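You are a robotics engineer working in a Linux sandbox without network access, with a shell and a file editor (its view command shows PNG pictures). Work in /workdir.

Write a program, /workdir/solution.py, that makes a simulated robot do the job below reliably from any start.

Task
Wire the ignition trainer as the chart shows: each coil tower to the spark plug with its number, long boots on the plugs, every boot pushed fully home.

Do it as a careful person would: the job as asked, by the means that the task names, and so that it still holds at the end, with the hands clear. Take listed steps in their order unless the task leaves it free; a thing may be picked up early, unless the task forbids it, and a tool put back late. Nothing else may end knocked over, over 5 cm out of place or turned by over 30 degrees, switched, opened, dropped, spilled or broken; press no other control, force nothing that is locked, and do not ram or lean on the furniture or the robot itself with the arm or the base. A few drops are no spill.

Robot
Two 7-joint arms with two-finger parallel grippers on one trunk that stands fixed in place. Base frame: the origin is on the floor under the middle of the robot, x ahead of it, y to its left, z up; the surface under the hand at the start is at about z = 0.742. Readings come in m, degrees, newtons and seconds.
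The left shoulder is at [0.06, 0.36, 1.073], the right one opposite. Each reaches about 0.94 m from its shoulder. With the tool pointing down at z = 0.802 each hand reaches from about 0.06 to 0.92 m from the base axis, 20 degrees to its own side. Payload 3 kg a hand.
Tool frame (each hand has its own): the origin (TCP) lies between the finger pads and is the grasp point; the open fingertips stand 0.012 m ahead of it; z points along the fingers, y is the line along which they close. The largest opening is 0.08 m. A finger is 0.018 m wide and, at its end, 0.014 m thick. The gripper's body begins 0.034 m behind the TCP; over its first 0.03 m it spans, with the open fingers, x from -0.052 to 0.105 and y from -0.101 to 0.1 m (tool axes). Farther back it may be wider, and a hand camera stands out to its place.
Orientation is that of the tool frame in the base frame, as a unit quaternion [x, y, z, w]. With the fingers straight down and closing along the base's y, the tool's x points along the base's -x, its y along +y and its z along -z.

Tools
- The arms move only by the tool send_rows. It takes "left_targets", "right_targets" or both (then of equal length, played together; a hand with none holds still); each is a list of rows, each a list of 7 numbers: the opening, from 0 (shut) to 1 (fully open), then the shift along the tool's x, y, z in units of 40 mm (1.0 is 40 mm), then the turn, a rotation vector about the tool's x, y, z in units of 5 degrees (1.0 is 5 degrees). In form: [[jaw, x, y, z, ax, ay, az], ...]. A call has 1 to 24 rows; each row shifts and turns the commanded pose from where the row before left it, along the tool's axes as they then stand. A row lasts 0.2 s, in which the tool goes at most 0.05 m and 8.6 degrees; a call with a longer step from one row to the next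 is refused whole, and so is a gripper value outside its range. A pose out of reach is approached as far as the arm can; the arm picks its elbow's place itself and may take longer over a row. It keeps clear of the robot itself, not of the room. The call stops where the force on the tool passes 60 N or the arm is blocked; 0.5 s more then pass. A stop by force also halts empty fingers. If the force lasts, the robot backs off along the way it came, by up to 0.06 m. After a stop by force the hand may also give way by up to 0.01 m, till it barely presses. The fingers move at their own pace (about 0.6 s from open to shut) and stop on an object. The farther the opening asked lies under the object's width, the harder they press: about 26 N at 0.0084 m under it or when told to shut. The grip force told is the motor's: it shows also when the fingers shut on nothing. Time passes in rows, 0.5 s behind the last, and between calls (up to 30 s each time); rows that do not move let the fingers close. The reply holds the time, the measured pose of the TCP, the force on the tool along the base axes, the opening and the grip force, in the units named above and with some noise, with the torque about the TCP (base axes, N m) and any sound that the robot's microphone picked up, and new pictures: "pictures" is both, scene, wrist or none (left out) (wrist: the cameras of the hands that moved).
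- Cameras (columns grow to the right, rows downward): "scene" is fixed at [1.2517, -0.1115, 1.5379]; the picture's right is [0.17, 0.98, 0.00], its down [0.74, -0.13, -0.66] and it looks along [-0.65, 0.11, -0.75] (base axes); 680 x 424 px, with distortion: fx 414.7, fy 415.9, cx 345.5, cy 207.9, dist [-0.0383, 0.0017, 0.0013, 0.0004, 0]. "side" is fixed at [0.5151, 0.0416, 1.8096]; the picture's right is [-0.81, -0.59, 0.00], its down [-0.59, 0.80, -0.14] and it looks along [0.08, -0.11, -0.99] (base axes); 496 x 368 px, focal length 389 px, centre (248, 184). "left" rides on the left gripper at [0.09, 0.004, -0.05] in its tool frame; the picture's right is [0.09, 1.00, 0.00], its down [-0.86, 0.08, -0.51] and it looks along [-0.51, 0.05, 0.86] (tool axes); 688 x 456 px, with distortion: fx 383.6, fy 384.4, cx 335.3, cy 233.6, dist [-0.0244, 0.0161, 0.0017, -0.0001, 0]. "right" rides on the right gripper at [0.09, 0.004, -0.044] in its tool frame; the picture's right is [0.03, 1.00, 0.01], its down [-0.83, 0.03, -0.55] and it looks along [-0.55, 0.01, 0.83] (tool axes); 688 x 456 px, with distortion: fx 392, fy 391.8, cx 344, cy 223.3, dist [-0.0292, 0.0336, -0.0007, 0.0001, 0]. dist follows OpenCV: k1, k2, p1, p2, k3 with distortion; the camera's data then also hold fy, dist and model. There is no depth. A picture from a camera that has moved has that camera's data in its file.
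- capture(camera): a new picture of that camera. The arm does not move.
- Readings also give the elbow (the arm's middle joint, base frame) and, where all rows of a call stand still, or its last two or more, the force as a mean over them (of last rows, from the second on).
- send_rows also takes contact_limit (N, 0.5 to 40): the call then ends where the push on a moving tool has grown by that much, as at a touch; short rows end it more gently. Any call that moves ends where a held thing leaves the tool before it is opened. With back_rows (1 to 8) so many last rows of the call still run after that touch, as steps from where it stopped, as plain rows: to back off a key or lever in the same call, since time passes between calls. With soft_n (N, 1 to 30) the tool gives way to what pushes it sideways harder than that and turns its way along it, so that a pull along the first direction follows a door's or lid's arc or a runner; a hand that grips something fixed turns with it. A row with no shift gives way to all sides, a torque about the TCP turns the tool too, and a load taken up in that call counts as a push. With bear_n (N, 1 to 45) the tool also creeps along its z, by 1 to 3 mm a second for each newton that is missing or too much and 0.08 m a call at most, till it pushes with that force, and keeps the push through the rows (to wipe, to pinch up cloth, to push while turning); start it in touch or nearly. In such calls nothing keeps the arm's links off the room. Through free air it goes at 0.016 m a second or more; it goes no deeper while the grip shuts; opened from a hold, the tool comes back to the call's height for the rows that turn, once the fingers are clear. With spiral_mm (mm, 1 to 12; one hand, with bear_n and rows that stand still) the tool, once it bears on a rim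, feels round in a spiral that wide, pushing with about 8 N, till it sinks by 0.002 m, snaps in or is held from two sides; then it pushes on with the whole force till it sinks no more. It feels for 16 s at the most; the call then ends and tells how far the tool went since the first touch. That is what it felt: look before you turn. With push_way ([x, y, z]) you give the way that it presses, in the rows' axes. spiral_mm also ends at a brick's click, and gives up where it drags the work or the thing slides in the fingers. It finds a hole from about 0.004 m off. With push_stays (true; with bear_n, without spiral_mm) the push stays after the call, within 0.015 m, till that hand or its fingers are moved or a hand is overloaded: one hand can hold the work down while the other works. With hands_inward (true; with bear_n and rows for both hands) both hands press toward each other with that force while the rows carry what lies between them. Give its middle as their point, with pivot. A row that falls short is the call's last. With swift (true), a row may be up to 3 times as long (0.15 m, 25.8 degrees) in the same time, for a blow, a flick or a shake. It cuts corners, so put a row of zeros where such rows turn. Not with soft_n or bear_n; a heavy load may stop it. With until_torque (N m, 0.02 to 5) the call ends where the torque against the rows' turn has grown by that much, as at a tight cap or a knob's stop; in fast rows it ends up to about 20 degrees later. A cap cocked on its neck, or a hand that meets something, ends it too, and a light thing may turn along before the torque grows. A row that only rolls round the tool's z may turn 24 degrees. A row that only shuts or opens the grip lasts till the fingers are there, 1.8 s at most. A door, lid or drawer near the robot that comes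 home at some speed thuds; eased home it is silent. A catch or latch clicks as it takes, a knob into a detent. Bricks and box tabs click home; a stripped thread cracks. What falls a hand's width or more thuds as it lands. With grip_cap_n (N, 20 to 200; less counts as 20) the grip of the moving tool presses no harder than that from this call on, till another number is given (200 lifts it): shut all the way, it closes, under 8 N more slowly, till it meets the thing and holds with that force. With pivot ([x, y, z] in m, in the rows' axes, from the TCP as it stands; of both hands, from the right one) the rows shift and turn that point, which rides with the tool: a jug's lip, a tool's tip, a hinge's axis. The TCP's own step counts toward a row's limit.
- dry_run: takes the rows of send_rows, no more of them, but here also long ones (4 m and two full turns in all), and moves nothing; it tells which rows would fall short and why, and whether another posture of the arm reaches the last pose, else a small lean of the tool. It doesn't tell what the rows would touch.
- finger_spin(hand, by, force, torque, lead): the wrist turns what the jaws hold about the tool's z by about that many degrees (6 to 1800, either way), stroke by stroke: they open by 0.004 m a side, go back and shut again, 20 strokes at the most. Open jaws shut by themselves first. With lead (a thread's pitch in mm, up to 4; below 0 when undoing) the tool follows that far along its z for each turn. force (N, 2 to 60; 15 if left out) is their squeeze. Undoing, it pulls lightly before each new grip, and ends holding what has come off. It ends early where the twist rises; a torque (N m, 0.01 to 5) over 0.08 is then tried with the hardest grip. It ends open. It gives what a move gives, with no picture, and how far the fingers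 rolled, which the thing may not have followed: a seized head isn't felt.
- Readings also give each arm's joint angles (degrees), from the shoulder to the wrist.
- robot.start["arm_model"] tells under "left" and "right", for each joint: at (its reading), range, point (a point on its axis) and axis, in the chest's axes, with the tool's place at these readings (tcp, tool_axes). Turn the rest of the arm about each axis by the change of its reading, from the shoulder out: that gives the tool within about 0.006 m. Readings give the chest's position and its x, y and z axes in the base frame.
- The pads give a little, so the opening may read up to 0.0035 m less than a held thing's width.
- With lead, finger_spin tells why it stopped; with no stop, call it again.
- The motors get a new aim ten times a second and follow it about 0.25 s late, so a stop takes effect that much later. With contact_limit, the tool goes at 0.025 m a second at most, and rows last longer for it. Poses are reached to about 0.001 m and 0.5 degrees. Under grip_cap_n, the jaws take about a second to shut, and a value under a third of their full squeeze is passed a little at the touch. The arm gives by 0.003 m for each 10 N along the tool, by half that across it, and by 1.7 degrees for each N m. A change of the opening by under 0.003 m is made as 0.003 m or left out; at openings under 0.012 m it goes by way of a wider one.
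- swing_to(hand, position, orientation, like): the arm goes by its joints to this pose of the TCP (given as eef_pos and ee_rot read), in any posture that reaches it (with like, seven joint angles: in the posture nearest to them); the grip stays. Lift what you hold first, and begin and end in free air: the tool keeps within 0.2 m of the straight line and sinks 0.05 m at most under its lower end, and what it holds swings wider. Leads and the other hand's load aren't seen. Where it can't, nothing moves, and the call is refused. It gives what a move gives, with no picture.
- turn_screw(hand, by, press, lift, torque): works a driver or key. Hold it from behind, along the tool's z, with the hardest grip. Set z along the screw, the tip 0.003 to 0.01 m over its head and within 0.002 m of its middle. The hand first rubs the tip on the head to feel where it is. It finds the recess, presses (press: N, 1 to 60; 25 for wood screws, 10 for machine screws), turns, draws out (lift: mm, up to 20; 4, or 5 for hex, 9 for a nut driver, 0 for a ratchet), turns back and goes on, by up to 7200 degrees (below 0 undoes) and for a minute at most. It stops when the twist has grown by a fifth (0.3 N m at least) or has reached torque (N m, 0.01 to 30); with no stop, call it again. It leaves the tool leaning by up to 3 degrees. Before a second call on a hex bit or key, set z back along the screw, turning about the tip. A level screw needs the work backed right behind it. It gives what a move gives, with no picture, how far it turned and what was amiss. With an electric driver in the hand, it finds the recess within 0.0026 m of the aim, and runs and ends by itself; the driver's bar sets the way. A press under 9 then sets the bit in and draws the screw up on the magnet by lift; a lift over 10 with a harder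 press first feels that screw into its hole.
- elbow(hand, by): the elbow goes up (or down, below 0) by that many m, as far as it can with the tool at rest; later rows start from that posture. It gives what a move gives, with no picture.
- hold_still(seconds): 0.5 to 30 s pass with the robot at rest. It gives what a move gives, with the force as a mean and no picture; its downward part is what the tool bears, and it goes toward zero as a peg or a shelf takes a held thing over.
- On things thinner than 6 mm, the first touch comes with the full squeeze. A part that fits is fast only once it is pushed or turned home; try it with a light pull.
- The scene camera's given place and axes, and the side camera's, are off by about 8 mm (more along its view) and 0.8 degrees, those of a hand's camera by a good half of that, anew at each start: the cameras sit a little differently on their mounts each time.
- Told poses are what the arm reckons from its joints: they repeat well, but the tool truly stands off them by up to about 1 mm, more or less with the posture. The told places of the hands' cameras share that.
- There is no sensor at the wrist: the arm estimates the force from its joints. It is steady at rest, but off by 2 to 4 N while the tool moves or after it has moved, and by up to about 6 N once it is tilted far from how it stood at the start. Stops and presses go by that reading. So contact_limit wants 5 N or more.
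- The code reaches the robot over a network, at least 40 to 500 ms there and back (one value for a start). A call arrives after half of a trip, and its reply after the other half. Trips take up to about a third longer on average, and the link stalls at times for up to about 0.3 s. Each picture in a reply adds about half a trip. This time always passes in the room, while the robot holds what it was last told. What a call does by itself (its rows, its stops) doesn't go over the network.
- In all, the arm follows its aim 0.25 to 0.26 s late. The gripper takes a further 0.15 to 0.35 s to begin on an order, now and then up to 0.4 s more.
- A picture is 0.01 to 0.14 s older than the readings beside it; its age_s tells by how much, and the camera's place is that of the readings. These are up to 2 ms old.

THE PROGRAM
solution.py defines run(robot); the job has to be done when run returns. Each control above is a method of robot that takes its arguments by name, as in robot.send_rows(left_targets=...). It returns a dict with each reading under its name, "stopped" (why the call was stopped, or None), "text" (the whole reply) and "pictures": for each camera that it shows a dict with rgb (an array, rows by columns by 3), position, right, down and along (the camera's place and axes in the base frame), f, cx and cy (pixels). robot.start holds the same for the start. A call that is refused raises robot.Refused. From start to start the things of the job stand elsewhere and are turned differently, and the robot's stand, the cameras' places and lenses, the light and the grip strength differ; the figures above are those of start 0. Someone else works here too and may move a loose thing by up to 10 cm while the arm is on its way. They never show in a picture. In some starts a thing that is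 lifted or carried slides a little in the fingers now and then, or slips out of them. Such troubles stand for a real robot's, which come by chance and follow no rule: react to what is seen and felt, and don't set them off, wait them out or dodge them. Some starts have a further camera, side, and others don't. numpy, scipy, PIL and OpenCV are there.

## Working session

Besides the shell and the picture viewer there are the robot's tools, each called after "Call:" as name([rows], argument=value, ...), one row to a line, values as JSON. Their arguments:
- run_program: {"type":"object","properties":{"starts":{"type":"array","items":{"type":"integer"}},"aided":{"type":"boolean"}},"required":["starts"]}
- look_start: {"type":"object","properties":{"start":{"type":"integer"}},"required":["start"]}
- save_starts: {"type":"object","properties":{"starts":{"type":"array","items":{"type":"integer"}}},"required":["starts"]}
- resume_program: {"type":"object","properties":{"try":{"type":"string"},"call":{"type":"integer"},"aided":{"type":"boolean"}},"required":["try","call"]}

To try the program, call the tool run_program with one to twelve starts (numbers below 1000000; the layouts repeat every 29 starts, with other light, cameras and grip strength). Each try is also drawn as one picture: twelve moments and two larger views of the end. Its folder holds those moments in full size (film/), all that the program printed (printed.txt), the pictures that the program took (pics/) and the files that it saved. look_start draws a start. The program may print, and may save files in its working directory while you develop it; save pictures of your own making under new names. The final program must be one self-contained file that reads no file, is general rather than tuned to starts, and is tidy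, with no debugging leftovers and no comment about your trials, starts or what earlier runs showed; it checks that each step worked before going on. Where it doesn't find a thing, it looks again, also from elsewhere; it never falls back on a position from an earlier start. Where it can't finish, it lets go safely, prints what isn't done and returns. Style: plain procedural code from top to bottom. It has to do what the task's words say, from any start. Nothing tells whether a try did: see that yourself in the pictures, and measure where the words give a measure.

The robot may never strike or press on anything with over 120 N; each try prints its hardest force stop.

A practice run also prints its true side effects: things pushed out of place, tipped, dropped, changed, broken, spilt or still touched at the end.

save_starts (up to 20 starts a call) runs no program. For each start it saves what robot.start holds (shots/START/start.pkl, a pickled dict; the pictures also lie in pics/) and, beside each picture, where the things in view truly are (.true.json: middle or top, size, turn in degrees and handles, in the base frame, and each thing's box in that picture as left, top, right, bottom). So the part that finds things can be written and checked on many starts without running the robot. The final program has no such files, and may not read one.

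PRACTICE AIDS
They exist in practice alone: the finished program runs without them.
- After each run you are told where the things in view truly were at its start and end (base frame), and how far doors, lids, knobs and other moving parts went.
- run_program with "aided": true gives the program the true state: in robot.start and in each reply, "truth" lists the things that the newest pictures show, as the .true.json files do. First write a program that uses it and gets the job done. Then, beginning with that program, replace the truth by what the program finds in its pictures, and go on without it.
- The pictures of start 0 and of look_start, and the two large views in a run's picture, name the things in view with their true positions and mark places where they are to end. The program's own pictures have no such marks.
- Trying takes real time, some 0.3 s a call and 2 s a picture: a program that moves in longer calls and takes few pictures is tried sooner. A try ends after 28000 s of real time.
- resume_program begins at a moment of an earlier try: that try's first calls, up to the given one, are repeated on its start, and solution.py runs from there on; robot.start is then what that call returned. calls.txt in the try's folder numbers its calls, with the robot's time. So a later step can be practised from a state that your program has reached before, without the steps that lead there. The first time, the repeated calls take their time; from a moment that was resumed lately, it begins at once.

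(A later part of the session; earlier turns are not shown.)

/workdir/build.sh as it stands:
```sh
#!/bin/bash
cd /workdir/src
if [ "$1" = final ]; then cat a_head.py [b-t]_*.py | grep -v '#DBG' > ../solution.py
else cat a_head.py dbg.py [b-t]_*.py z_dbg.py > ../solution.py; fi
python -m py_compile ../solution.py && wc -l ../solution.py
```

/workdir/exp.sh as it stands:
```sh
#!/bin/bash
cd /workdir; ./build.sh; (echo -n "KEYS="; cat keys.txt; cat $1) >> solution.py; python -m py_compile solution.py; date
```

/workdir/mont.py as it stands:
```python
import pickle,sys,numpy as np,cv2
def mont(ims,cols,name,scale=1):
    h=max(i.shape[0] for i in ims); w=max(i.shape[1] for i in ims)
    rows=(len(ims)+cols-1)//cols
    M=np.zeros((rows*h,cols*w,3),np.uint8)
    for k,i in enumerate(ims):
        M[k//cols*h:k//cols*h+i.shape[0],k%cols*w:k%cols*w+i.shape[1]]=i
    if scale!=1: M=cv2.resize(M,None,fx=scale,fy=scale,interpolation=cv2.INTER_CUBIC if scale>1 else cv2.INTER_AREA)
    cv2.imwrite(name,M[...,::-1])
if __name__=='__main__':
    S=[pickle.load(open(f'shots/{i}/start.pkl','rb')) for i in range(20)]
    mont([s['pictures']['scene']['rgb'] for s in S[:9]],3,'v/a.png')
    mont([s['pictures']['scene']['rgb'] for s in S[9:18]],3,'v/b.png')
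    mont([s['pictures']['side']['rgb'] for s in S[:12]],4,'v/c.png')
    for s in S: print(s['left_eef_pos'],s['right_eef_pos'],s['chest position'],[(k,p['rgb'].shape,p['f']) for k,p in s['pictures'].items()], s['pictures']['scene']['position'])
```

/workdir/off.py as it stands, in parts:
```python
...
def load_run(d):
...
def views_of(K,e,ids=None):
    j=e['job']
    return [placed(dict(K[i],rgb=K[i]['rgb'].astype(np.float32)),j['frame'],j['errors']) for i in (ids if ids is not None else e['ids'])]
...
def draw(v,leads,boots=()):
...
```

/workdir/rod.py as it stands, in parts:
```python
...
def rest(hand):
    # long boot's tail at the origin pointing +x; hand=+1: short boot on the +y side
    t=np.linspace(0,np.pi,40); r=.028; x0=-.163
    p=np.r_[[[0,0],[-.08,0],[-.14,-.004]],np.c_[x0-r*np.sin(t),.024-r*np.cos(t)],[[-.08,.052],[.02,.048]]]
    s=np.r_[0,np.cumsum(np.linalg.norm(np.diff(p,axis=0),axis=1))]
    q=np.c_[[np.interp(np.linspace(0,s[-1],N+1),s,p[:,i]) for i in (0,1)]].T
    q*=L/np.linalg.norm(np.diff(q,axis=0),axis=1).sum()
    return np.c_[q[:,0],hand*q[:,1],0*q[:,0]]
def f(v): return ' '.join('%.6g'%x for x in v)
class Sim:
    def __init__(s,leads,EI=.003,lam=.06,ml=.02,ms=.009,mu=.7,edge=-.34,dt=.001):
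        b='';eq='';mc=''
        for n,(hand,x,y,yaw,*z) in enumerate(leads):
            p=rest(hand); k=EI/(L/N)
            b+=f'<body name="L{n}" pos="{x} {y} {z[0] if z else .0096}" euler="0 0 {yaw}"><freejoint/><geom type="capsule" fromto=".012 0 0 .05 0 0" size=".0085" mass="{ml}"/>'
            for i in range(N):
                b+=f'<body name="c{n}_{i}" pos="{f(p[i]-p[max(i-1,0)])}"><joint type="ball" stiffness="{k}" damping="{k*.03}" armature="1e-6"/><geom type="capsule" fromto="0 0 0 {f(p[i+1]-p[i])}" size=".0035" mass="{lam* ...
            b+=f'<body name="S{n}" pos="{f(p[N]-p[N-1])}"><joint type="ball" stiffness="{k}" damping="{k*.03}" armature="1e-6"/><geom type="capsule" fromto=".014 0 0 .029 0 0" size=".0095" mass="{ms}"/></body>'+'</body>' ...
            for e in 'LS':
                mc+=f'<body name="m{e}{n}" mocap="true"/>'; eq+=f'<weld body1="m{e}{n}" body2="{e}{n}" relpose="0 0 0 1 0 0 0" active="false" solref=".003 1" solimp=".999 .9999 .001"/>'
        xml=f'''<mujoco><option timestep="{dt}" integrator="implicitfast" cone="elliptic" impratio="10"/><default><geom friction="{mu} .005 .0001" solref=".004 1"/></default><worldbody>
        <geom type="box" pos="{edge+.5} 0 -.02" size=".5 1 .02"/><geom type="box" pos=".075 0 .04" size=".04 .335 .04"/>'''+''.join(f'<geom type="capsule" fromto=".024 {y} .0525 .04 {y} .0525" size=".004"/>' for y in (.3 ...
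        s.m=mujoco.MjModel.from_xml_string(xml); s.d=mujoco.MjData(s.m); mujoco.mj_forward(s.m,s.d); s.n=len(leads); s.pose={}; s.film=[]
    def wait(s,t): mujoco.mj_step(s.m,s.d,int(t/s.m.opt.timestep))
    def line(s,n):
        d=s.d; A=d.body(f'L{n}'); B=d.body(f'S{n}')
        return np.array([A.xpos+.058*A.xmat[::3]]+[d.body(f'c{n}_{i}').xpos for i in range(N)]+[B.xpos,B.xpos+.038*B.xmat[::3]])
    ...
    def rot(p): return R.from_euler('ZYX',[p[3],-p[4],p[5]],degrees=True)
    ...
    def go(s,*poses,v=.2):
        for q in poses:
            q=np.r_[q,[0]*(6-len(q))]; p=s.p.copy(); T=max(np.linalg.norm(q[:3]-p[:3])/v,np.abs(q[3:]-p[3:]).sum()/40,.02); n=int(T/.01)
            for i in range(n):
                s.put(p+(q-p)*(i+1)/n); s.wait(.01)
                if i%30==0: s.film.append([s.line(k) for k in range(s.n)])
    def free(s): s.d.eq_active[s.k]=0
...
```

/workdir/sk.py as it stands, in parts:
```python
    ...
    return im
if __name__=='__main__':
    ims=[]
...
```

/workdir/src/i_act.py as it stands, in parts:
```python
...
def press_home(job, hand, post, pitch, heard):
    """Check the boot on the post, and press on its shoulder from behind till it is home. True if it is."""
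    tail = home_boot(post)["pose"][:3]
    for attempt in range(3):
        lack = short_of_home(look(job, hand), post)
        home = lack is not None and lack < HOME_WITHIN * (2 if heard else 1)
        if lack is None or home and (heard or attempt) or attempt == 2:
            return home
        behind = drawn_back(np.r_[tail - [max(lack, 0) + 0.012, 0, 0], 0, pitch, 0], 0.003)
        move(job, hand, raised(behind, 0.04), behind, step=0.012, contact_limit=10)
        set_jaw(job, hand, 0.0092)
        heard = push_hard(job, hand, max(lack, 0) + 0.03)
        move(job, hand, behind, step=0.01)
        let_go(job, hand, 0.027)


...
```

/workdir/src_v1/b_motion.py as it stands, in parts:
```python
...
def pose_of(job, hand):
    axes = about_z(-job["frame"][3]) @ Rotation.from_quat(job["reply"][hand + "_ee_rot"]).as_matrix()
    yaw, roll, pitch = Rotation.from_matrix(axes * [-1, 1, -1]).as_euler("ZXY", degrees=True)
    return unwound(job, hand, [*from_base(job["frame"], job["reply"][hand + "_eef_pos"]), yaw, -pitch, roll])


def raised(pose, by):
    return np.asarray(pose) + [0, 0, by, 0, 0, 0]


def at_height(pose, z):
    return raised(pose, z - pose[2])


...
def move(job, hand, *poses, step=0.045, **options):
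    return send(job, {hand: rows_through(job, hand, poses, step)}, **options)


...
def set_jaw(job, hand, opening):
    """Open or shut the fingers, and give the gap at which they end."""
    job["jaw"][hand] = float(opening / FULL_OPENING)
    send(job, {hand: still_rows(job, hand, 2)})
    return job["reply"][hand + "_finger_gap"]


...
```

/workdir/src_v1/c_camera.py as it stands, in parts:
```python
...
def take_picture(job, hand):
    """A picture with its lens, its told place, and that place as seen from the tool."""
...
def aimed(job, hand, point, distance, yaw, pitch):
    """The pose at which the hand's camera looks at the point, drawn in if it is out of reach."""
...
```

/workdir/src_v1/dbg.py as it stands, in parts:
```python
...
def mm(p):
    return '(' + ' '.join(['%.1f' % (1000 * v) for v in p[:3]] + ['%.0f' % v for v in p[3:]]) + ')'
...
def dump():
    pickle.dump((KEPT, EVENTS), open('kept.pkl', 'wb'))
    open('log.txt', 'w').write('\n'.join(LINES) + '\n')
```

View /workdir/v/a.png

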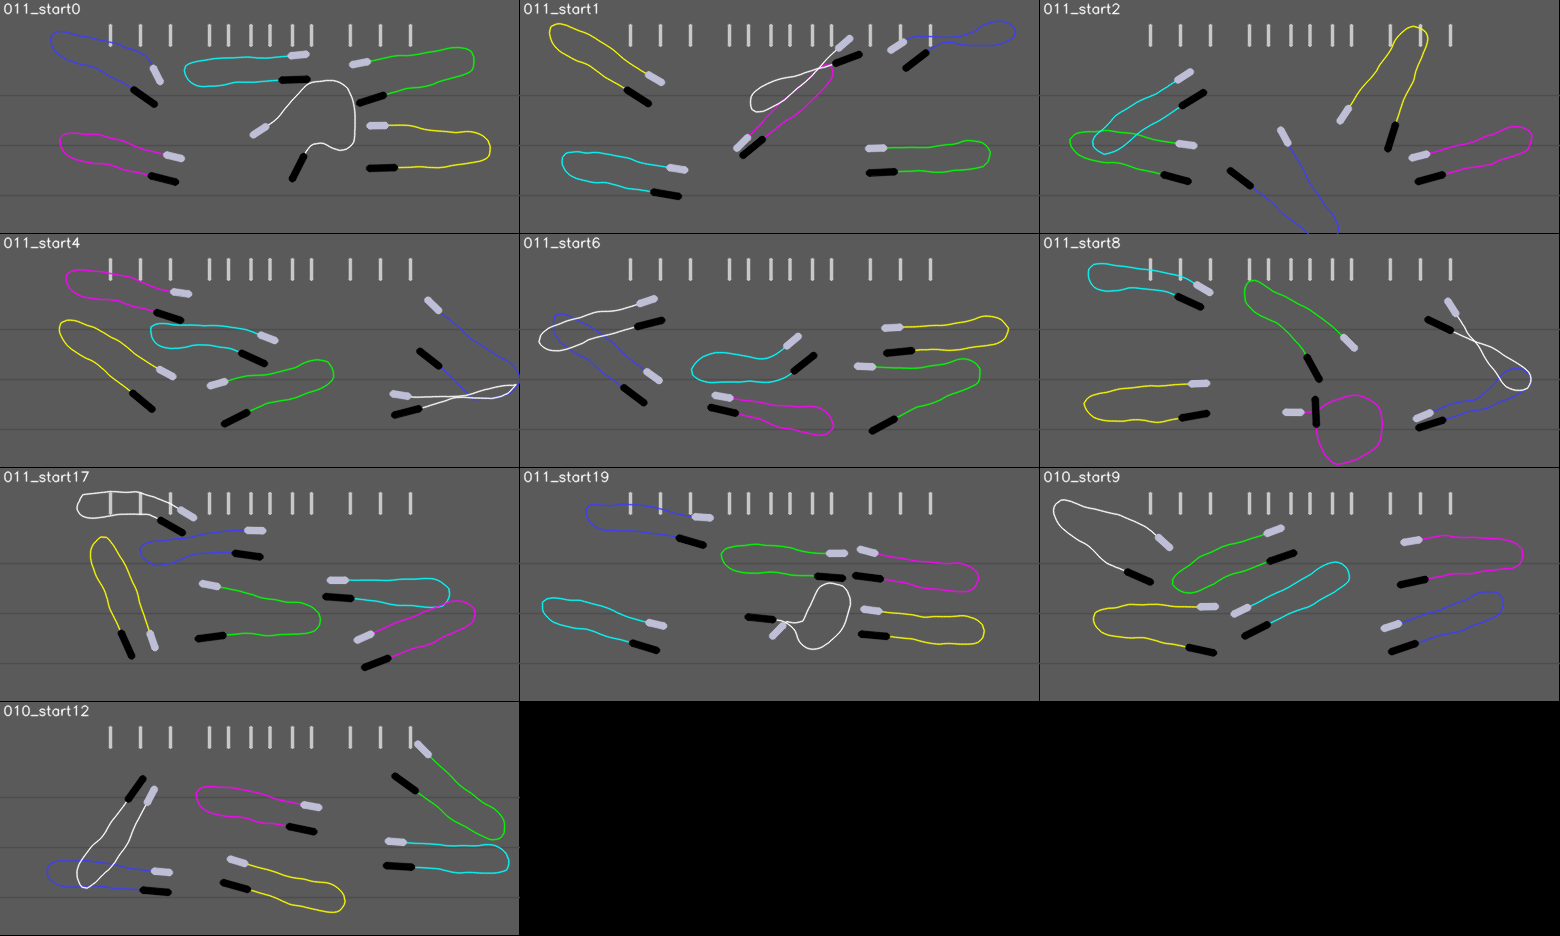

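```bash
cd /workdir && grep -n -A14 'PLAN' runs/011_start2/log.txt | sed -n '/\[1170/,/\[1247/p' | cut -c1-230 | head -24; grep -A14 'PLAN' runs/011_start4/log.txt | sed -n '/\[1576/,$p' | cut -c1-230 | head -40
```

```text
183:[1170 p166] PLAN right short cable 63 post None cost -10.6 (-144.3 -148.1 44.9 86 0 0) -> (-234.9 -85.8 14.5 94 0 0)
184-[1173 p167] cable again [1.36 1.14 0.43 0.33 0.24 0.05 0.13 0.28 0.31 0.66 1.17 1.17 1.19]
185-[1176 p167]     right (-142.3 -149.6 45.5 86 -0 0) F [-0.  1.  0.] gap 0.0218 {'contact_limit': 8}  
186-[1177 p167] shut depth 3.5 (3.0) squeeze 1.4 50.5
187-[1184 p167]     right (-160.6 -149.6 130.0 86 -0 0) F [-0.  2. -2.] gap 0.0056 {'contact_limit': 15}  
188-[1188 p167]     right (-235.2 -85.6 129.4 93 0 -0) F [ 2. -0. -1.] gap 0.0056 {'contact_limit': 15}  
189-[1193 p167]     right (-234.6 -86.0 15.1 94 0 0) F [-1.  0.  2.] gap 0.0056 {'contact_limit': 12}  
190-[1197 p167]     right (-234.8 -86.1 64.6 94 -0 0) F [ 1.  2. -3.] gap 0.0215 {'contact_limit': 15}  
191-[1203 p167]     right (-234.5 -85.6 200.4 94 -0 0) F [ 1. -0. -3.] gap 0.0215 {'contact_limit': 15}  
192-[1211 p171]     left (-228.2 432.4 380.9 -0 -19 -0) F [ 0.  2. -1.] gap 0.0799 {} stopped in row 5 (right hand): the force on the tool passed its limit at 94 N (the readings are from after the stop); the commanded pose is now 
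193-[1211 p171]     right (-163.6 -455.8 338.6 1 -17 4) F [ 10.  18. -20.] gap 0.0782 {} stopped in row 5 (right hand): the force on the tool passed its limit at 94 N (the readings are from after the stop); the commanded pose is n
194-[1211 p173] survey 6 P0 P6 g21 minf | P2 P8 g-223 minf | P3 P9 g19 minf | -26,-29:0.9 -19,-26:1.0 g25 m25 | P4 -23,-41:0.0 g0 m0 | -4,-17:0.7 0,-19:0.0 g0 m0
195-[1226 p175]     left (-381.3 333.0 357.5 0 -8 0) F [-5.  0.  2.] gap 0.0799 {} stopped in row 9 (right hand): the force on the tool passed its limit at 90 N (the readings are from after the stop); the commanded pose is now the
196-[1226 p175]     right (-297.0 -363.9 332.3 3 -5 4) F [ 27.  19. -29.] gap 0.0785 {} stopped in row 9 (right hand): the force on the tool passed its limit at 90 N (the readings are from after the stop); the commanded pose is no
197-[1226 p177] survey 10 P0 P6 g15 minf | P2 P8 g-211 minf | P3 P9 g14 minf | -26,-29:0.8 -19,-26:0.8 g23 m23 | P4 -9,-4:0.0 g0 m0 | -4,-17:0.7 1,-19:0.0 g0 m0
--
199:[1247 p177] PLAN right short cable 161 post None cost -7.8 (-192.1 -149.4 20.6 83 0 0) -> (-219.8 -171.4 14.5 138 0 0)
[1576 p220] PLAN left long cable 63 post None cost 3.2 (-112.6 505.1 12.5 90 0 0) -> (-114.8 506.3 14.5 -97 0 0)
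[1580 p221] cable again [1.37 1.35 1.31 0.67 0.29 0.26 0.08 0.04 0.26 0.31 0.39 1.17 1.37]
[1584 p221]     left (-113.4 505.5 12.5 90 0 -0) F [ 0. -0.  2.] gap 0.022 {'contact_limit': 8}  
[1585 p221] shut depth 4.1 (4.2) squeeze 0.9 32.0
[1604 p221]     left (-162.4 506.3 399.5 90 0 0) F [ 1.  0. -1.] gap 0.0061 {'contact_limit': 15}  
[1625 p221]     left (-112.9 505.9 15.6 -96 -0 0) F [2. 1. 2.] gap 0.0061 {'contact_limit': 12}  
[1629 p221]     left (-113.5 506.0 65.0 -96 -0 0) F [ 1.  0. -2.] gap 0.022 {'contact_limit': 15}  
[1636 p221]     left (-114.0 505.8 200.4 -96 -0 -0) F [ 1.  2. -2.] gap 0.022 {'contact_limit': 15}  
[1645 p227] survey 6 P1 P10 g17 minf | P2 P8 g19 minf | P3 P9 g12 minf | P5 P11 g16 minf | -12,44:0.9 -15,42:0.9 g26 m13
[1660 p229]     left (-229.9 417.1 294.9 -0 -3 -0) F [ 1. -0.  0.] gap 0.0799 {}  HEARD thud, thud
[1660 p229]     right (-367.8 -428.1 342.8 0 -2 -0) F [-0. -1.  1.] gap 0.0799 {}  HEARD thud, thud
[1660 p231] survey 10 P1 P10 g17 minf | P2 P8 g18 minf | P3 P9 g10 minf | P5 P11 g0 minf | -12,44:1.0 -15,42:0.9 g26 m26
[1677 p231] PLAN left long cable 49 post None cost 3.2 (-112.9 492.4 12.5 -99 0 0) -> (-76.9 446.0 14.5 61 0 0)
[1681 p232] cable again [1.36 0.86 0.33 0.31 0.21 0.02 0.17 0.27 0.29 1.03 1.33 1.35 1.37]
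[1684 p232]     left (-113.6 492.4 12.4 -99 0 0) F [1. 1. 1.] gap 0.022 {'contact_limit': 8}  
[1686 p232] shut depth 5.4 (5.5) squeeze 0.5 31.2
[1704 p232]     left (-160.2 490.3 399.9 -99 -0 0) F [ 2. -0. -3.] gap 0.0065 {'contact_limit': 15}  
[1726 p232]     left (-78.1 446.5 19.5 60 -0 0) F [3. 2. 3.] gap 0.0065 {'contact_limit': 12} stopped in row 9 (left hand): the force on the tool changed by as much as was asked; the commanded pose now lies on the row's line, as f
[1730 p232]     left (-77.7 445.6 68.5 60 -0 0) F [ 1.  1. -0.] gap 0.0223 {'contact_limit': 15}  
[1736 p232]     left (-77.4 446.3 200.4 60 -0 0) F [ 3. -0. -0.] gap 0.0223 {'contact_limit': 15}  
```

```bash
cd /workdir && cat > z1.py <<'E'
from off import *
ims=[]
for d,ids in [('011_start2',[166,168,170]),('011_start4',[220,221,223])]:
    K,E=load_run(d)
    for i in ids: ims.append(draw(views_of(K,E[0],[i])[0],[]))
mont(ims,3,'v/a.png',.85)
E
python z1.py; ls runs/011_start4 runs/011_start4/film
```

```text
runs/011_start4:
calls.txt
film
film.png
kept.pkl
log.txt
pics
printed.txt
solution.py

runs/011_start4/film:
00_0s.png
01_49s.png
02_79s.png
03_179s.png
04_290s.png
05_384s.png
06_550s.png
07_710s.png
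08_992s.png
09_1391s.png
10_1555s.png
11_1739s.png
```

View /workdir/v/a.png

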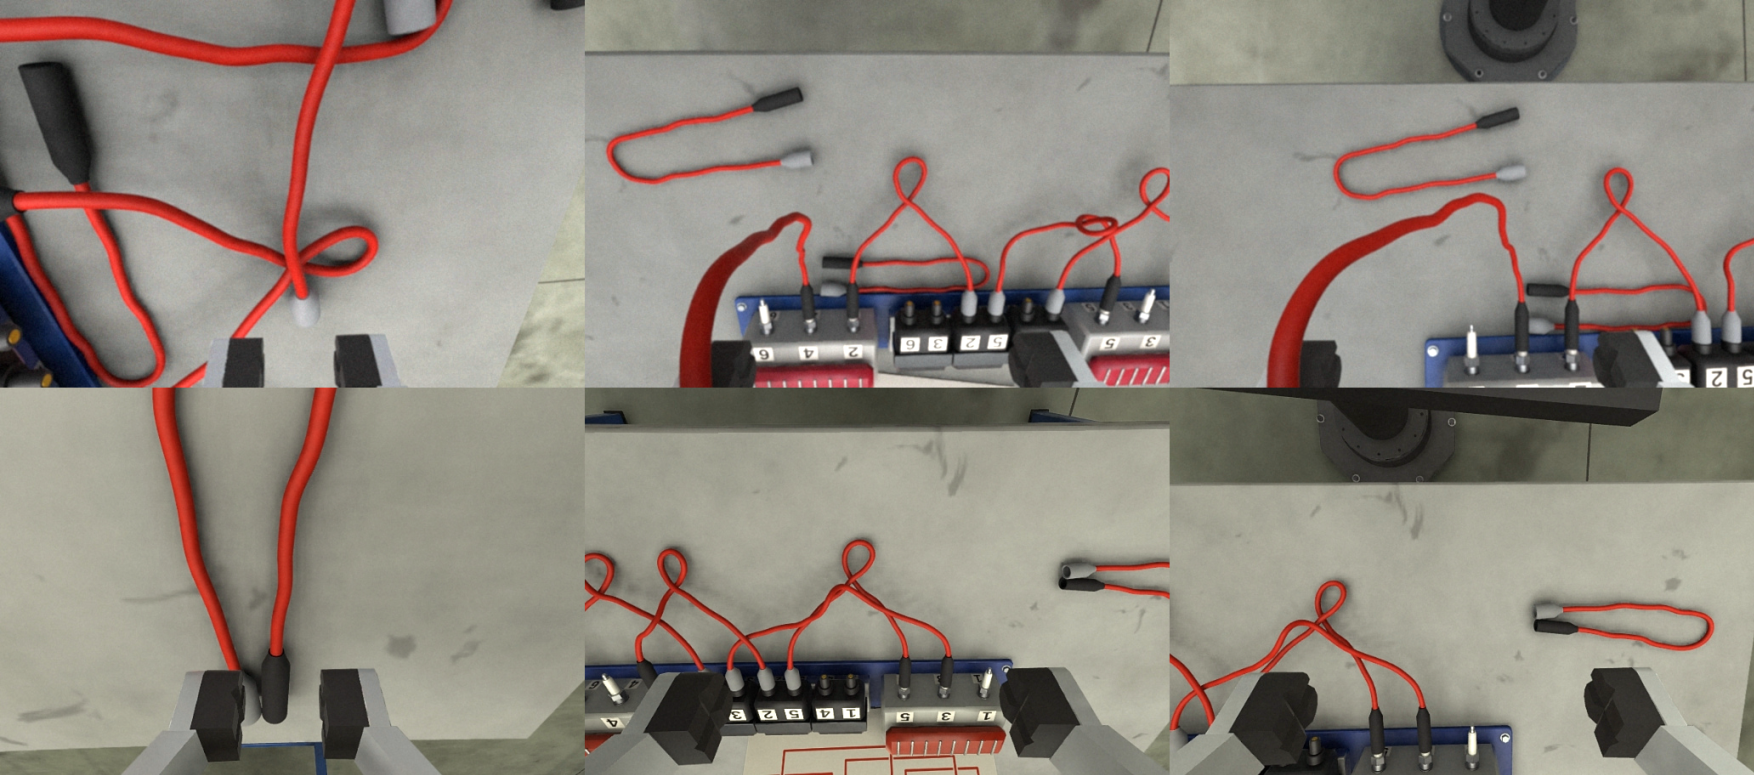

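```bash
cd /workdir && cat > z1.py <<'E'
from off import *
from PIL import Image
ims=[]
for d,ids in [('011_start2',range(166,180)),('011_start4',range(196,232))]:
    K,E=load_run(d)
    print(d,[(i,K[i]['hand'][0],round(K[i]['reply']['time']),K[i]['gap']) for i in ids if K[i]['hand']==('right' if d[-1]=='2' else 'left')])
a=Image.open('runs/011_start4/film/11_1739s.png'); b=Image.open('runs/011_start4/film/10_1555s.png'); print(a.size)
mont([np.array(a.convert('RGB')),np.array(b.convert('RGB'))],2,'v/a.png',1)
E
python z1.py; ls runs/011_start2/film; grep -A14 'PLAN' runs/011_start4/log.txt | sed -n '/\[1239/,/\[1576/p' | cut -c1-200
```

```text
011_start2 [(166, 'r', 1173, 0.0218), (168, 'r', 1206, 0.0799), (170, 'r', 1208, 0.0799), (172, 'r', 1211, 0.0782), (174, 'r', 1224, 0.0799), (176, 'r', 1226, 0.0785), (177, 'r', 1251, 0.0218), (179, 'r', 1259, 0.0799)]
011_start4 [(197, 'l', 1419, 0.0799), (199, 'l', 1434, 0.0799), (201, 'l', 1436, 0.0799), (203, 'l', 1438, 0.0799), (205, 'l', 1452, 0.0799), (207, 'l', 1456, 0.0799), (209, 'l', 1479, 0.0216), (210, 'l', 1538, 0.0799), (212, 'l', 1540, 0.0799), (214, 'l', 1543, 0.0799), (216, 'l', 1555, 0.0799), (218, 'l', 1559, 0.0799), (220, 'l', 1580, 0.022), (221, 'l', 1640, 0.0799), (223, 'l', 1642, 0.0799), (225, 'l', 1645, 0.0799), (227, 'l', 1657, 0.0799), (229, 'l', 1660, 0.0799), (231, 'l', 1681, 0.022)]
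(640, 400)
00_0s.png
01_46s.png
02_113s.png
03_215s.png
04_327s.png
05_409s.png
06_567s.png
07_708s.png
08_1004s.png
09_1391s.png
10_1546s.png
11_1727s.png
[1239 p167] PLAN right long cable 91 post None cost 3.4 (-161.8 -531.9 36.7 91 0 0) -> (-155.3 -540.0 14.5 -2 0 0)
[1242 p168] cable again [1.37 1.34 0.79 0.32 0.27 0.09 0.02 0.25 0.3  0.39 1.21 1.36 1.38]
[1247 p168]     right (-161.3 -531.9 36.9 91 0 0) F [ 0. -1.  1.] gap 0.0223 {'contact_limit': 8}  
[1248 p168] shut depth 3.2 (3.0) squeeze 0.9 31.9
[1266 p168]     right (-160.6 -531.9 400.1 91 0 0) F [ 1. -1. -2.] gap 0.0061 {'contact_limit': 15}  
[1285 p168]     right (-154.7 -541.9 19.3 -2 -0 0) F [ 0. -2.  1.] gap 0.0061 {'contact_limit': 12} stopped in row 9 (right hand): the force on the tool changed by as much as was asked; the commanded 
[1289 p168]     right (-155.0 -541.2 68.5 -2 -0 0) F [ 1. -0. -2.] gap 0.0223 {'contact_limit': 15}  
[1295 p168]     right (-154.9 -540.5 199.7 -2 -0 0) F [ 1. -1. -1.] gap 0.0223 {'contact_limit': 15}  
[1303 p174] survey 6 P1 P10 g16 minf | P2 P8 g18 minf | P3 P9 g15 minf | P5 P11 g-47 minf | -5,28:0.0 1,-6:0.8 g0 m0
[1321 p178] survey 10 P1 P10 g16 minf | P2 P8 g19 minf | P3 P9 g-55 minf | P5 P11 g-148 minf
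[1342 p184] survey 6 P1 P10 g17 minf | P2 P8 g18 minf | P3 P9 g-988 minf | P5 P11 g9 minf | -5,26:0.0 -1,-6:0.8 g0 m0
[1358 p188] survey 10 P1 P10 g17 minf | P2 P8 g17 minf | P3 P9 g-932 minf | P5 P11 g16 minf | -6,21:0.5 -2,18:0.5 g12 m12
[1376 p188] PLAN left long cable 217 post None cost 5.7 (19.7 379.9 12.5 303 0 0) -> (-122.9 570.2 14.5 318 0 0)
[1379 p189] cable again [1.4  1.38 1.3  1.13 0.83 0.65 0.33 0.21 0.25 0.28 0.21 0.31 0.68]
[1382 p189]     left (16.6 377.8 32.5 -57 1 0) F [-0.  1.  1.] gap 0.0223 {'contact_limit': 8} stopped in row 3 (left hand): the force on the tool changed by as much as was asked; the commanded pose n
[1386 p189]     left (15.8 378.1 82.3 -57 0 -0) F [ 3.  2. -3.] gap 0.0223 {'contact_limit': 15}  
[1386 p189] FAILED
[1391 p189]     left (15.7 378.7 200.3 -57 0 -0) F [ 3.  1. -0.] gap 0.0223 {'contact_limit': 15}  
[1400 p195] survey 6 P1 P10 g16 minf | P2 P8 g16 minf | P3 P9 g-972 minf | P5 P11 g9 minf | 3,-31:0.0 2,-10:0.8 g0 m0 | -7,27:0.0 2,-5:0.7 g0 m0
[1419 p199] survey 10 P1 P10 g17 minf | P2 P8 g19 minf | P3 P9 g-911 minf | P5 P11 g14 minf
[1438 p205] survey 6 P1 P10 g15 minf | P2 P8 g19 minf | P3 P9 g-951 minf | P5 P11 g19 minf | 6,-36:0.0 -3,-11:0.8 g0 m0 | -5,28:0.0 2,-5:0.8 g0 m0
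[1456 p209] survey 10 P1 P10 g16 minf | P2 P8 g17 minf | P3 P9 g11 minf | P5 P11 g-121 minf | -6,21:0.5 -2,18:0.5 g14 m14
[1474 p209] PLAN left long cable 147 post None cost 6.2 (-34.6 357.3 14.4 -82 15 0) -> (-125.8 419.2 16.4 82 15 0)
[1479 p210] cable again [1.34 0.81 0.33 0.31 0.16 0.02 0.06 0.18 0.27 0.72 1.25 1.35 1.37]
[1482 p210]     left (-35.2 357.8 14.4 -82 15 0) F [ 1.  1. -0.] gap 0.0216 {'contact_limit': 8}  
[1483 p210] shut depth 11.1 (11.1) squeeze 0.9 31.6
[1502 p210]     left (-116.3 357.9 400.5 -82 15 0) F [ 2. -1. -1.] gap 0.0061 {'contact_limit': 15}  
[1524 p210]     left (-126.8 421.2 15.9 81 15 0) F [1. 1. 3.] gap 0.0061 {'contact_limit': 12}  
[1527 p210]     left (-129.1 407.6 64.1 81 15 0) F [ 3. -0. -1.] gap 0.022 {'contact_limit': 15}  
[1534 p210]     left (-133.2 372.7 195.3 81 15 0) F [ 1.  1. -2.] gap 0.022 {'contact_limit': 15}  
[1543 p216] survey 6 P1 P10 g17 minf | P2 P8 g-185 minf | P3 P9 g-153 minf | P5 P11 g10 minf | -11,57:0.8 -8,59:0.7 g24 m24 | -7,24:0.0 1,-5:0.8 g0 m0
[1559 p220] survey 10 P1 P10 g15 minf | P2 P8 g18 minf | P3 P9 g-117 minf | P5 P11 g16 minf | -11,57:0.8 -8,59:0.7 g23 m23
[1576 p220] PLAN left long cable 63 post None cost 3.2 (-112.6 505.1 12.5 90 0 0) -> (-114.8 506.3 14.5 -97 0 0)
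```

View /workdir/v/a.png

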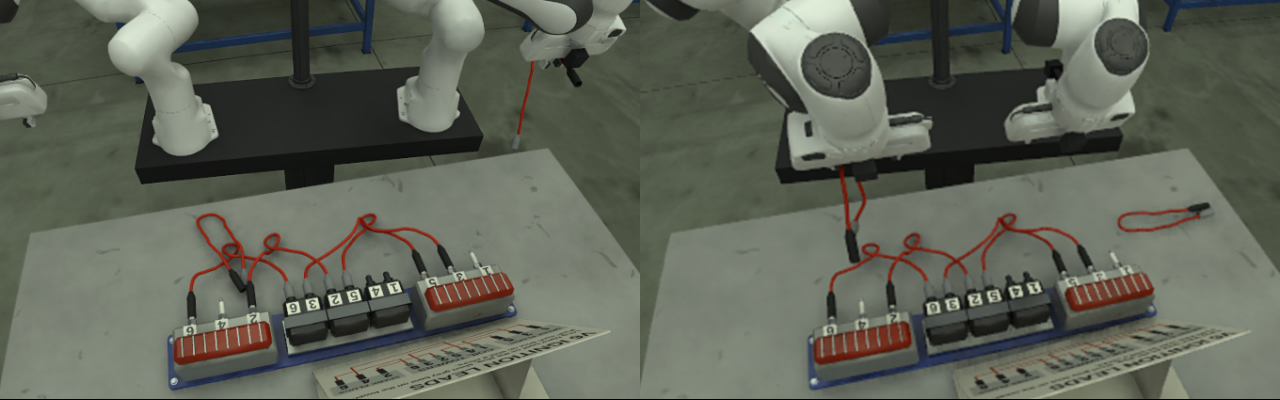

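```bash
cd /workdir && cat > z1.py <<'E'
from off import *
ims=[]
for d,ids in [('011_start4',[159,167,169,219,231,232])]:
    K,E=load_run(d); print(len(K))
    for i in ids:
        if i<len(K): ims.append(draw(views_of(K,E[0],[i])[0],[]))
mont(ims,3,'v/a.png',.85)
E
python z1.py; tail -5 runs/011_start4/log.txt | cut -c1-200
```

```text
232
[1686 p232] shut depth 5.4 (5.5) squeeze 0.5 31.2
[1704 p232]     left (-160.2 490.3 399.9 -99 -0 0) F [ 2. -0. -3.] gap 0.0065 {'contact_limit': 15}  
[1726 p232]     left (-78.1 446.5 19.5 60 -0 0) F [3. 2. 3.] gap 0.0065 {'contact_limit': 12} stopped in row 9 (left hand): the force on the tool changed by as much as was asked; the commanded pose no
[1730 p232]     left (-77.7 445.6 68.5 60 -0 0) F [ 1.  1. -0.] gap 0.0223 {'contact_limit': 15}  
[1736 p232]     left (-77.4 446.3 200.4 60 -0 0) F [ 3. -0. -0.] gap 0.0223 {'contact_limit': 15}  
```

View /workdir/v/a.png

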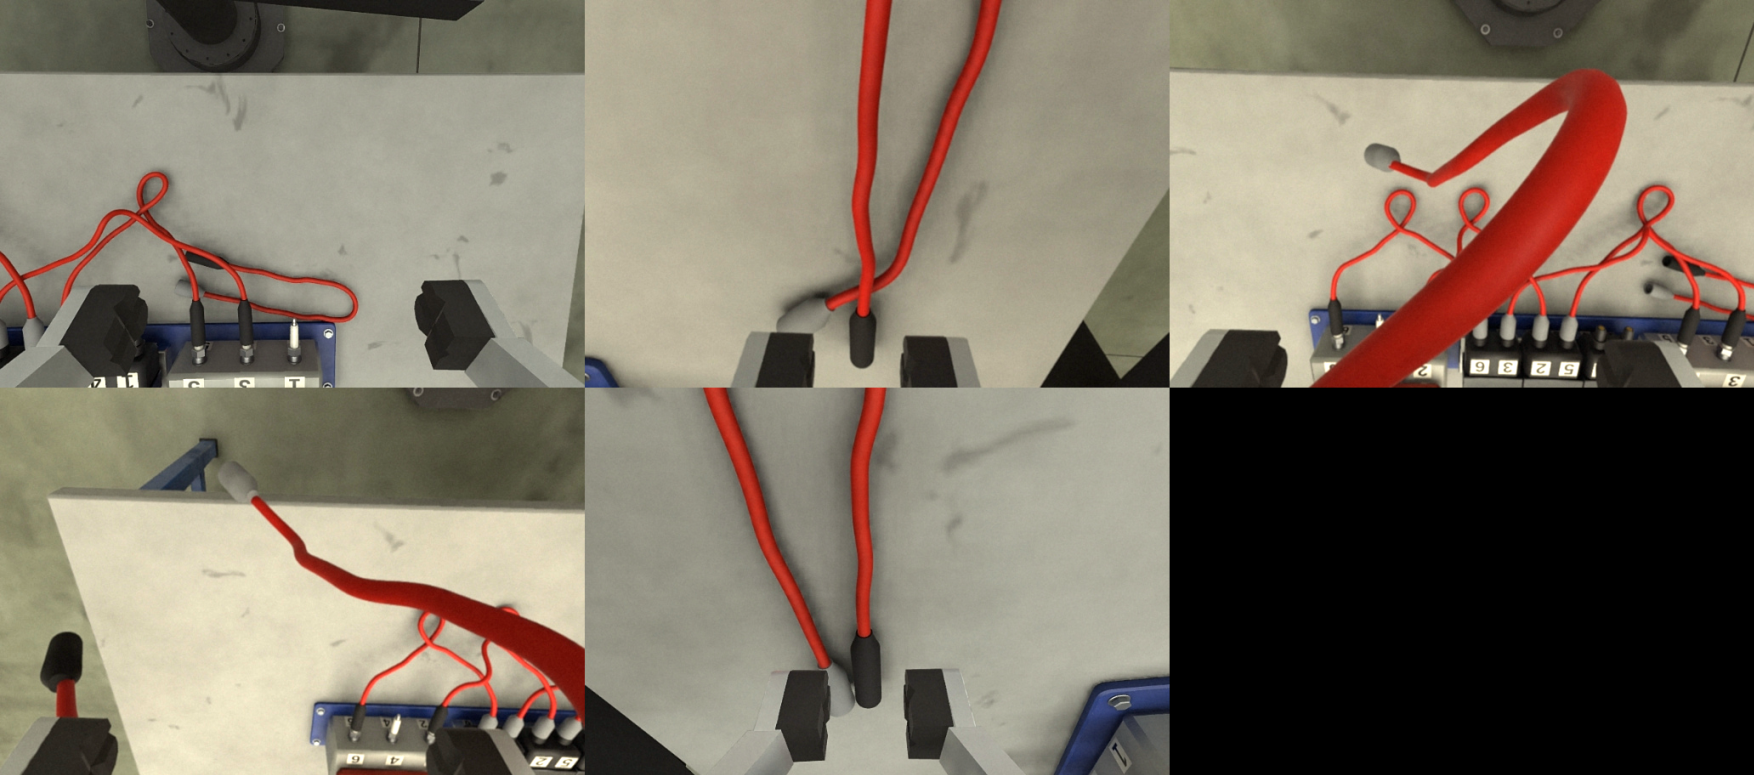

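```bash
cd /workdir && cat > rod2.py <<'E'
"""toy model with a grasp anywhere on the lead"""
from rod import *
import rod
class Sim2(Sim):
    def __init__(s,seg,EI=.003,lam=.06,ml=.02,ms=.009,mu=1.,dt=.001):
        p=rest(1); k=EI/(L/N); n=0
        b=f'<body name="L0" pos="0 0 .0096"><freejoint/><geom type="capsule" fromto=".012 0 0 .05 0 0" size=".0085" mass="{ml}"/>'
        for i in range(N):
            b+=f'<body name="c{n}_{i}" pos="{f(p[i]-p[max(i-1,0)])}"><joint type="ball" stiffness="{k}" damping="{k*.03}" armature="1e-6"/><geom type="capsule" fromto="0 0 0 {f(p[i+1]-p[i])}" size=".0035" mass="{lam*L/N}"/>'
        b+=f'<body name="S{n}" pos="{f(p[N]-p[N-1])}"><joint type="ball" stiffness="{k}" damping="{k*.03}" armature="1e-6"/><geom type="capsule" fromto=".014 0 0 .029 0 0" size=".0095" mass="{ms}"/></body>'+'</body>'*(N+1)
        s.name='L0' if seg<0 else 'S0' if seg>=N else f'c0_{seg}'; s.seg=seg
        xml=f'''<mujoco><option timestep="{dt}" integrator="implicitfast" cone="elliptic" impratio="10"/><default><geom friction="{mu} .005 .0001" solref=".004 1"/></default><worldbody>
        <geom type="plane" size="2 2 .1"/>{b}<body name="m" mocap="true"/></worldbody><equality><weld body1="m" body2="{s.name}" relpose="0 0 0 1 0 0 0" active="false" solref=".003 1" solimp=".999 .9999 .001"/></equality></mujoco>'''
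        s.m=mujoco.MjModel.from_xml_string(xml); s.d=mujoco.MjData(s.m); mujoco.mj_forward(s.m,s.d); s.n=1; s.film=[]; s.k=0
    def grab(s):
        l=s.line(0); g=s.seg
        if g<0: pt,a=l[1]+.027*(l[0]-l[1])/.058,l[0]-l[1]
        elif g>=N: pt,a=l[-2]+.025*(l[-1]-l[-2])/.038,l[-1]-l[-2]
        else: pt,a=(l[g+1]+l[g+2])/2,l[g+1]-l[g+2]
        s.p=np.r_[pt,0,0,0]; B=s.d.body(s.name); s.off=B.xpos-pt; s.rel=R.from_matrix(B.xmat.reshape(3,3).copy()); s.put(s.p); s.d.eq_active[0]=1; return s.p.copy()
    def put(s,p):
        r=s.rot(p); s.d.mocap_pos[0]=p[:3]+r.apply(s.off); s.d.mocap_quat[0]=np.roll((r*s.rel).as_quat(),1); s.p=np.array(p,float)
def dense(l):
    t=np.r_[0,np.cumsum(np.linalg.norm(np.diff(l,axis=0),axis=1))]; u=np.arange(0,t[-1],.005)
    return np.c_[[np.interp(u,t,l[:,i]) for i in range(3)]].T,u
def clear(l):
    q,u=dense(l); return np.linalg.norm(q[u>.16,:2]-q[6,:2],axis=1).min()
E
cat > m5.py <<'E'
from rod2 import *
import pickle,itertools,copy
from multiprocessing import Pool
A=np.arange(-.1,.31,.05); B=np.arange(-.3,.31,.05)
def one(a):
    seg,EI,mu=a; s=Sim2(seg,EI=EI,mu=mu); s.wait(.3); p=s.grab(); s.go(np.r_[p[:2],.4]); s.wait(2); hang=s.line(0)-s.p[:3]
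    q,v=s.d.qpos.copy(),s.d.qvel.copy(); out={}
    for x,y in itertools.product(A,B):
        if (seg<6 and y<-.06) or (seg>10 and y>.06): continue
        s.d.qpos[:]=q; s.d.qvel[:]=0; s.d.qpos[:2]+=[x,y]; s.d.eq_active[0]=1; s.put(np.r_[p[0]+x,p[1]+y,.4,0,0,0]); s.film=[]
        s.go(np.r_[p[0]+x,p[1]+y,min(.39,.02-hang[:,2].min())],p+[0,0,.002,0,0,0],v=.15); s.wait(.2); l1=s.line(0); s.free(); s.wait(.8)
        out[round(x,2),round(y,2)]=(l1-np.r_[p[:2],0],s.line(0)-np.r_[p[:2],0])
    return a,hang,out
if __name__=='__main__':
    with Pool(2) as P: pickle.dump(P.map(one,[(g,EI,mu) for g in (-1,1,3,5,6,7,8,9,10,11,13,15,16) for EI,mu in [(.003,1.),(.005,.6)]],1),open('m5.pkl','wb'))
E
nohup python m5.py > m5.log 2>&1 &
grep -n -E ' 12[6-9][0-9]\.' runs/011_start4/calls.txt | cut -c1-120; head -3 runs/011_start4/calls.txt | cut -c1-200; cat exp1.py | head -40; head -c 300 keys.txt
```

```text
419:419 1265.5 s send_rows
420:420 1268.7 s send_rows
421:421 1285.3 s send_rows
422:422 1286.5 s send_rows
423:423 1289.1 s send_rows
424:424 1295.2 s send_rows
425:425 1297.9 s send_rows
426:426 1298.0 s capture
427:427 1298.2 s capture
1 2.6 s send_rows
2 2.7 s capture
3 2.9 s capture
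def wire(job):
    robot=job['robot']; n=min(KEYS.items(),key=lambda kv:np.linalg.norm(np.subtract(kv[0],robot.start['left_eef_pos'][:2])))[1]
    find_trainer(job); numbers=[1,3,5,2,4,6,1,4,5,2,3,6]
    job["partner"] = [next(k for k in range(12) if k != post and numbers[k] == numbers[post]) for post in range(12)]
    del LOOKOUTS[2:]
    leads=survey(job); F=[]
    hand,k,near={19:('left',1,(-.22,.27)),9:('left',1,(-.24,.27)),12:('left',0,(-.12,.27)),6:('left',1,(-.18,.27)),8:('right',0,(-.10,-.30)),4:('right',0,(-.18,-.36))}[n]
    other='right' if hand=='left' else 'left'; s=SIDES[hand]
    lead=min(leads,key=lambda l:np.linalg.norm(l['boots'][k]['pose'][:2]-near)); boot=lead['boots'][k]
    def film():
        r=[robot.capture(camera='scene')['pictures']['scene']]
        if 'side' in robot.start['pictures']: r.append(robot.capture(camera='side')['pictures']['side'])
        F.append(r); log(job,'film',len(F)-1,mm(pose_of(job,hand)),job['reply'][hand+'_force'])
        pickle.dump(F,open('F.pkl','wb'))
    move_both(job,{other:lookout(job,other,*REST)})
    plan=pick_up(job,boot_grasp(hand,boot,boot['kind']['grips'][0],0,0)); film()
    p=pose_of(job,hand)
    if n==19:
        b=post_pose(plan,7,.027); a=at_height(p,.1); c=unwound(job,hand,at_height(b,.1))
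        W=[a+(c-a)*t for t in np.linspace(0,1,8)]+[b]
    else:
        W=[at_height(p,z) for z in (.12,.24,.36,.5)]
        if k==1: W+=[[-.12,.36*s,.5,0,0,0],[-.12,.33*s,.36,0,0,0],[-.1,.24*s,.27,0,0,0],[-.07,.14*s,.17,0,0,0],[-.03,.064*s,.07,0,0,0]]
        else: W+=[[-.12,.02*s,.5,0,0,0],[-.12,.04*s,.36,0,0,0],[-.1,.12*s,.27,0,0,0],[-.08,.22*s,.17,0,0,0],[-.06,.3*s,.07,0,0,0]]
    for w in W:
        move(job,hand,w,step=.015); film()
    move(job,hand,at_height(pose_of(job,hand),.02)-[.06,0,0,0,0,0],contact_limit=8); let_go(job,hand,.03); move(job,hand,at_height(pose_of(job,hand),.3)); film()
    return 'experiment only'
{(0.497, 0.177): 0, (0.581, 0.194): 1, (0.619, 0.219): 2, (0.568, 0.21): 3, (0.611, 0.14): 4, (0.499, 0.123): 5, (0.553, 0.206): 6, (0.584, 0.178): 7, (0.408, 0.045): 8, (0.641, 0.222): 9, (0.408, 0.043): 10, (0.561, 0.14): 11, (0.604, 0.146): 12, (0.509, 0.171): 13, (0.516, 0.099): 14, (0.611, 0.23
```

```bash
cd /workdir && cat > mkjob.py <<'E'
"""mkjob.py run event_time : prints code that restores the job dict"""
from off import *
K,E=load_run(sys.argv[1]); j=[e for e in E if e['time']<=float(sys.argv[2])][-1]['job']
np.set_printoptions(precision=9,threshold=10**6)
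keep={k:j[k] for k in ('frame','errors','mount','focal','shoulder','partner','seated')}
print('from numpy import array\nJOB='+repr(keep))
E
python mkjob.py 011_start4 1285 > exp2.py; cat >> exp2.py <<'E'
def _run(robot):
    job=dict(JOB,robot=robot,reply=robot.start,jaw={'left':1.0,'right':0.0})
    p=pose_of(job,'right'); print(mm(p))
    def see(d=.27):
        p=pose_of(job,'right'); a=aimed(job,'left',p[:3]+[0,0,.01],d,-80,36); move(job,'left',a); print(mm(a),mm(pose_of(job,'left')))
        take_picture(job,'left'); take_picture(job,'right')
    a=aimed(job,'left',p[:3]+[0,0,.01],.27,-80,36); move(job,'left',at_height(a,.3))
    see(); set_jaw(job,'right',.022); see(); move(job,'right',raised(p,.05),contact_limit=15); see()
    move(job,'right',at_height(p,.2),contact_limit=15); see(.24)
    set_jaw(job,'right',.08); see(.24)
    for t in (-80,100):
        move(job,'right',np.r_[p[:2],.3,t,0,0]); see(.2)
    r=robot.swing_to(hand='left',position=[0.4972,0.1766,1.1],orientation=[0,1,0,0],like=[16.6,-9.7,6.0,136.2,1.3,53.5,21.8]); print(job['reply']['time'],r['text'])
    print({k:v for k,v in r.items() if k not in('text','pictures')})
    try: r=robot.swing_to(hand='left',position=[0.4972,0.1766,1.1],orientation=[0,1,0,0],like=[16.6,-9.7,6.0,136.2,1.3,53.5,21.8]); print(r['time'])
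    except robot.Refused as e: print('refused',e)
E
./exp.sh exp2.py
```

```text
1124 ../solution.py
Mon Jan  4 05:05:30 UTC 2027
```

Call:
resume_program(try="011_start4", call=421)

```text
start 4: the program ran to its end; ended at 1324 s after 30 calls; force stops 0; side effects: ig lead3 is still touched; picture: runs/012_start4/film.png
truly, at the start (base frame, m): ignition lead middle [0.439, 0.295, 0.748]; long boot middle [0.345, 0.208, 0.752], turned -144.0 degrees; short boot middle [0.404, 0.166, 0.753], turned 114.0 degrees; ignition lead middle [0.406, -0.077, 0.748]; long boot middle [0.326, 0.019, 0.752], turned -120.0 degrees; short boot middle [0.39, 0.061, 0.753], turned 127.0 degrees; ignition lead middle [0.407, -0.436, 0.763]; long boot middle [0.366, -0.322, 0.752], turned 18.0 degrees; short boot middle [0.397, -0.306, 0.754], turned 0.0 degrees; ignition lead middle [0.565, 0.283, 0.748]; long boot middle [0.519, 0.169, 0.752], turned -17.0 degrees; short boot middle [0.563, 0.148, 0.753], turned 92.0 degrees; ignition lead middle [0.485, 0.105, 0.748]; long boot middle [0.448, -0.006, 0.752], turned -64.0 degrees; short boot middle [0.49, -0.032, 0.753], turned 81.0 degrees; ignition lead middle [0.473, -0.457, 0.758]
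truly, at the end (base frame, m): ignition lead middle [0.507, 0.071, 0.79]; long boot middle [0.577, 0.229, 0.796], turned -75.0 degrees; short boot middle [0.61, -0.072, 0.796], turned 95.0 degrees; ignition lead middle [0.518, -0.22, 0.776]; long boot middle [0.62, -0.308, 0.796], turned -177.0 degrees; short boot middle [0.612, -0.111, 0.796], turned -132.0 degrees; ignition lead middle [0.547, -0.578, 0.995]; long boot middle [0.489, -0.46, 0.973], turned -156.0 degrees; short boot middle [0.551, -0.555, 0.838], turned -168.0 degrees; ignition lead middle [0.565, 0.283, 0.748]; long boot middle [0.519, 0.169, 0.752], turned 167.0 degrees; short boot middle [0.563, 0.148, 0.753], turned 92.0 degrees; ignition lead middle [0.485, 0.086, 0.774]; long boot middle [0.581, 0.17, 0.795], turned -124.0 degrees; short boot middle [0.603, 0.011, 0.796], turned 74.0 degrees; ignition lead middle [0.508, -0.123, 0.776]
(-154.7 -541.9 19.3 -2 -0 0)
(-191.9 -374.1 117.1 -80 36 0) (-190.0 -374.4 114.8 -80 36 0)
(-191.9 -374.3 116.9 -80 36 0) (-191.1 -374.1 116.7 -80 36 0)
(-192.1 -374.0 166.1 -80 36 0) (-192.1 -374.0 166.2 -80 36 0)
(-194.4 -384.0 290.2 -80 36 0) (-193.6 -382.9 290.8 -80 36 -0)
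(-194.1 -383.6 289.6 -80 36 0) (-194.0 -384.1 290.3 -80 36 -0)
(-205.5 -375.4 378.7 -80 36 0) (-205.5 -375.4 378.5 -80 36 0)
(-204.9 -375.7 378.8 -80 36 0) (-205.0 -375.8 379.3 -80 36 0)
1319.8 time: 1323.6
left_eef_pos: [0.497, 0.1755, 1.1003]
left_ee_rot: [0.0, 1.0, -0.001, 0.0]
left_force: [2.7, 1.2, -1.4]
left_wrist_torque: [0.01, 0.39, -0.03]
left_finger_gap: 0.0799
left_gripper_force: 0.1
left_joint angles: [21.7, -13.9, 1.0, 129.6, 0.4, 64.3, 22.6]
left_elbow: [0.0639, 0.3569, 1.4]
right_eef_pos: [0.494, -0.5614, 1.0437]
right_ee_rot: [0.789, -0.614, -0.004, -0.001]
right_force: [-0.8, -0.6, -0.8]
right_wrist_torque: [0.1, 0.03, 0.0]
right_finger_gap: 0.0799
right_gripper_force: 0.0
right_joint angles: [68.0, -68.6, -71.9, 128.3, -61.9, 90.2, -84.5]
right_elbow: [0.026, -0.6531, 1.212]
chest position: [0.0002, -0.0001, 1.073]
chest axes: [[1.0, 0.0, 0.0], [0.0, 1.0, 0.0], [0.0, 0.0, 1.0]]
{'stopped': None, 'time': 1323.6, 'left_eef_pos': [0.497, 0.1755, 1.1003], 'left_ee_rot': [0.0, 1.0, -0.001, 0.0], 'left_force': [2.7, 1.2, -1.4], 'left_wrist_torque': [0.01, 0.39, -0.03], 'left_finger_gap': 0.0799, 'left_gripper_force': 0.1, 'left_joint angles': [21.7, -13.9, 1.0, 129.6, 0.4, 64.3, 22.6], 'left_elbow': [0.0639, 0.3569, 1.4], 'right_eef_pos': [0.494, -0.5614, 1.0437], 'right_ee_rot': [0.789, -0.614, -0.004, -0.001], 'right_force': [-0.8, -0.6, -0.8], 'right_wrist_torque': [0.1, 0.03, 0.0], 'right_finger_gap': 0.0799, 'right_gripper_force': 0.0, 'right_joint angles': [68.0, -68.6, -71.9, 128.3, -61.9, 90.2, -84.5], 'right_elbow': [0.026, -0.6531, 1.212], 'chest position': [0.0002, -0.0001, 1.073], 'chest axes': [[1.0, 0.0, 0.0], [0.0, 1.0, 0.0], [0.0, 0.0, 1.0]]}
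1324.4
```

```bash
cd /workdir && cat > z1.py <<'E'
from off import *
K,E=load_run('012_start4')
mont([K[i]['rgb'] for i in (0,1,2,4,6,8,10,12,13)],3,'v/a.png',.9)
E
python z1.py; cat m5.log; ls -la m5.pkl
```

```text
-rw-r--r-- 1 agent agent 2406069 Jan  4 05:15 m5.pkl
```

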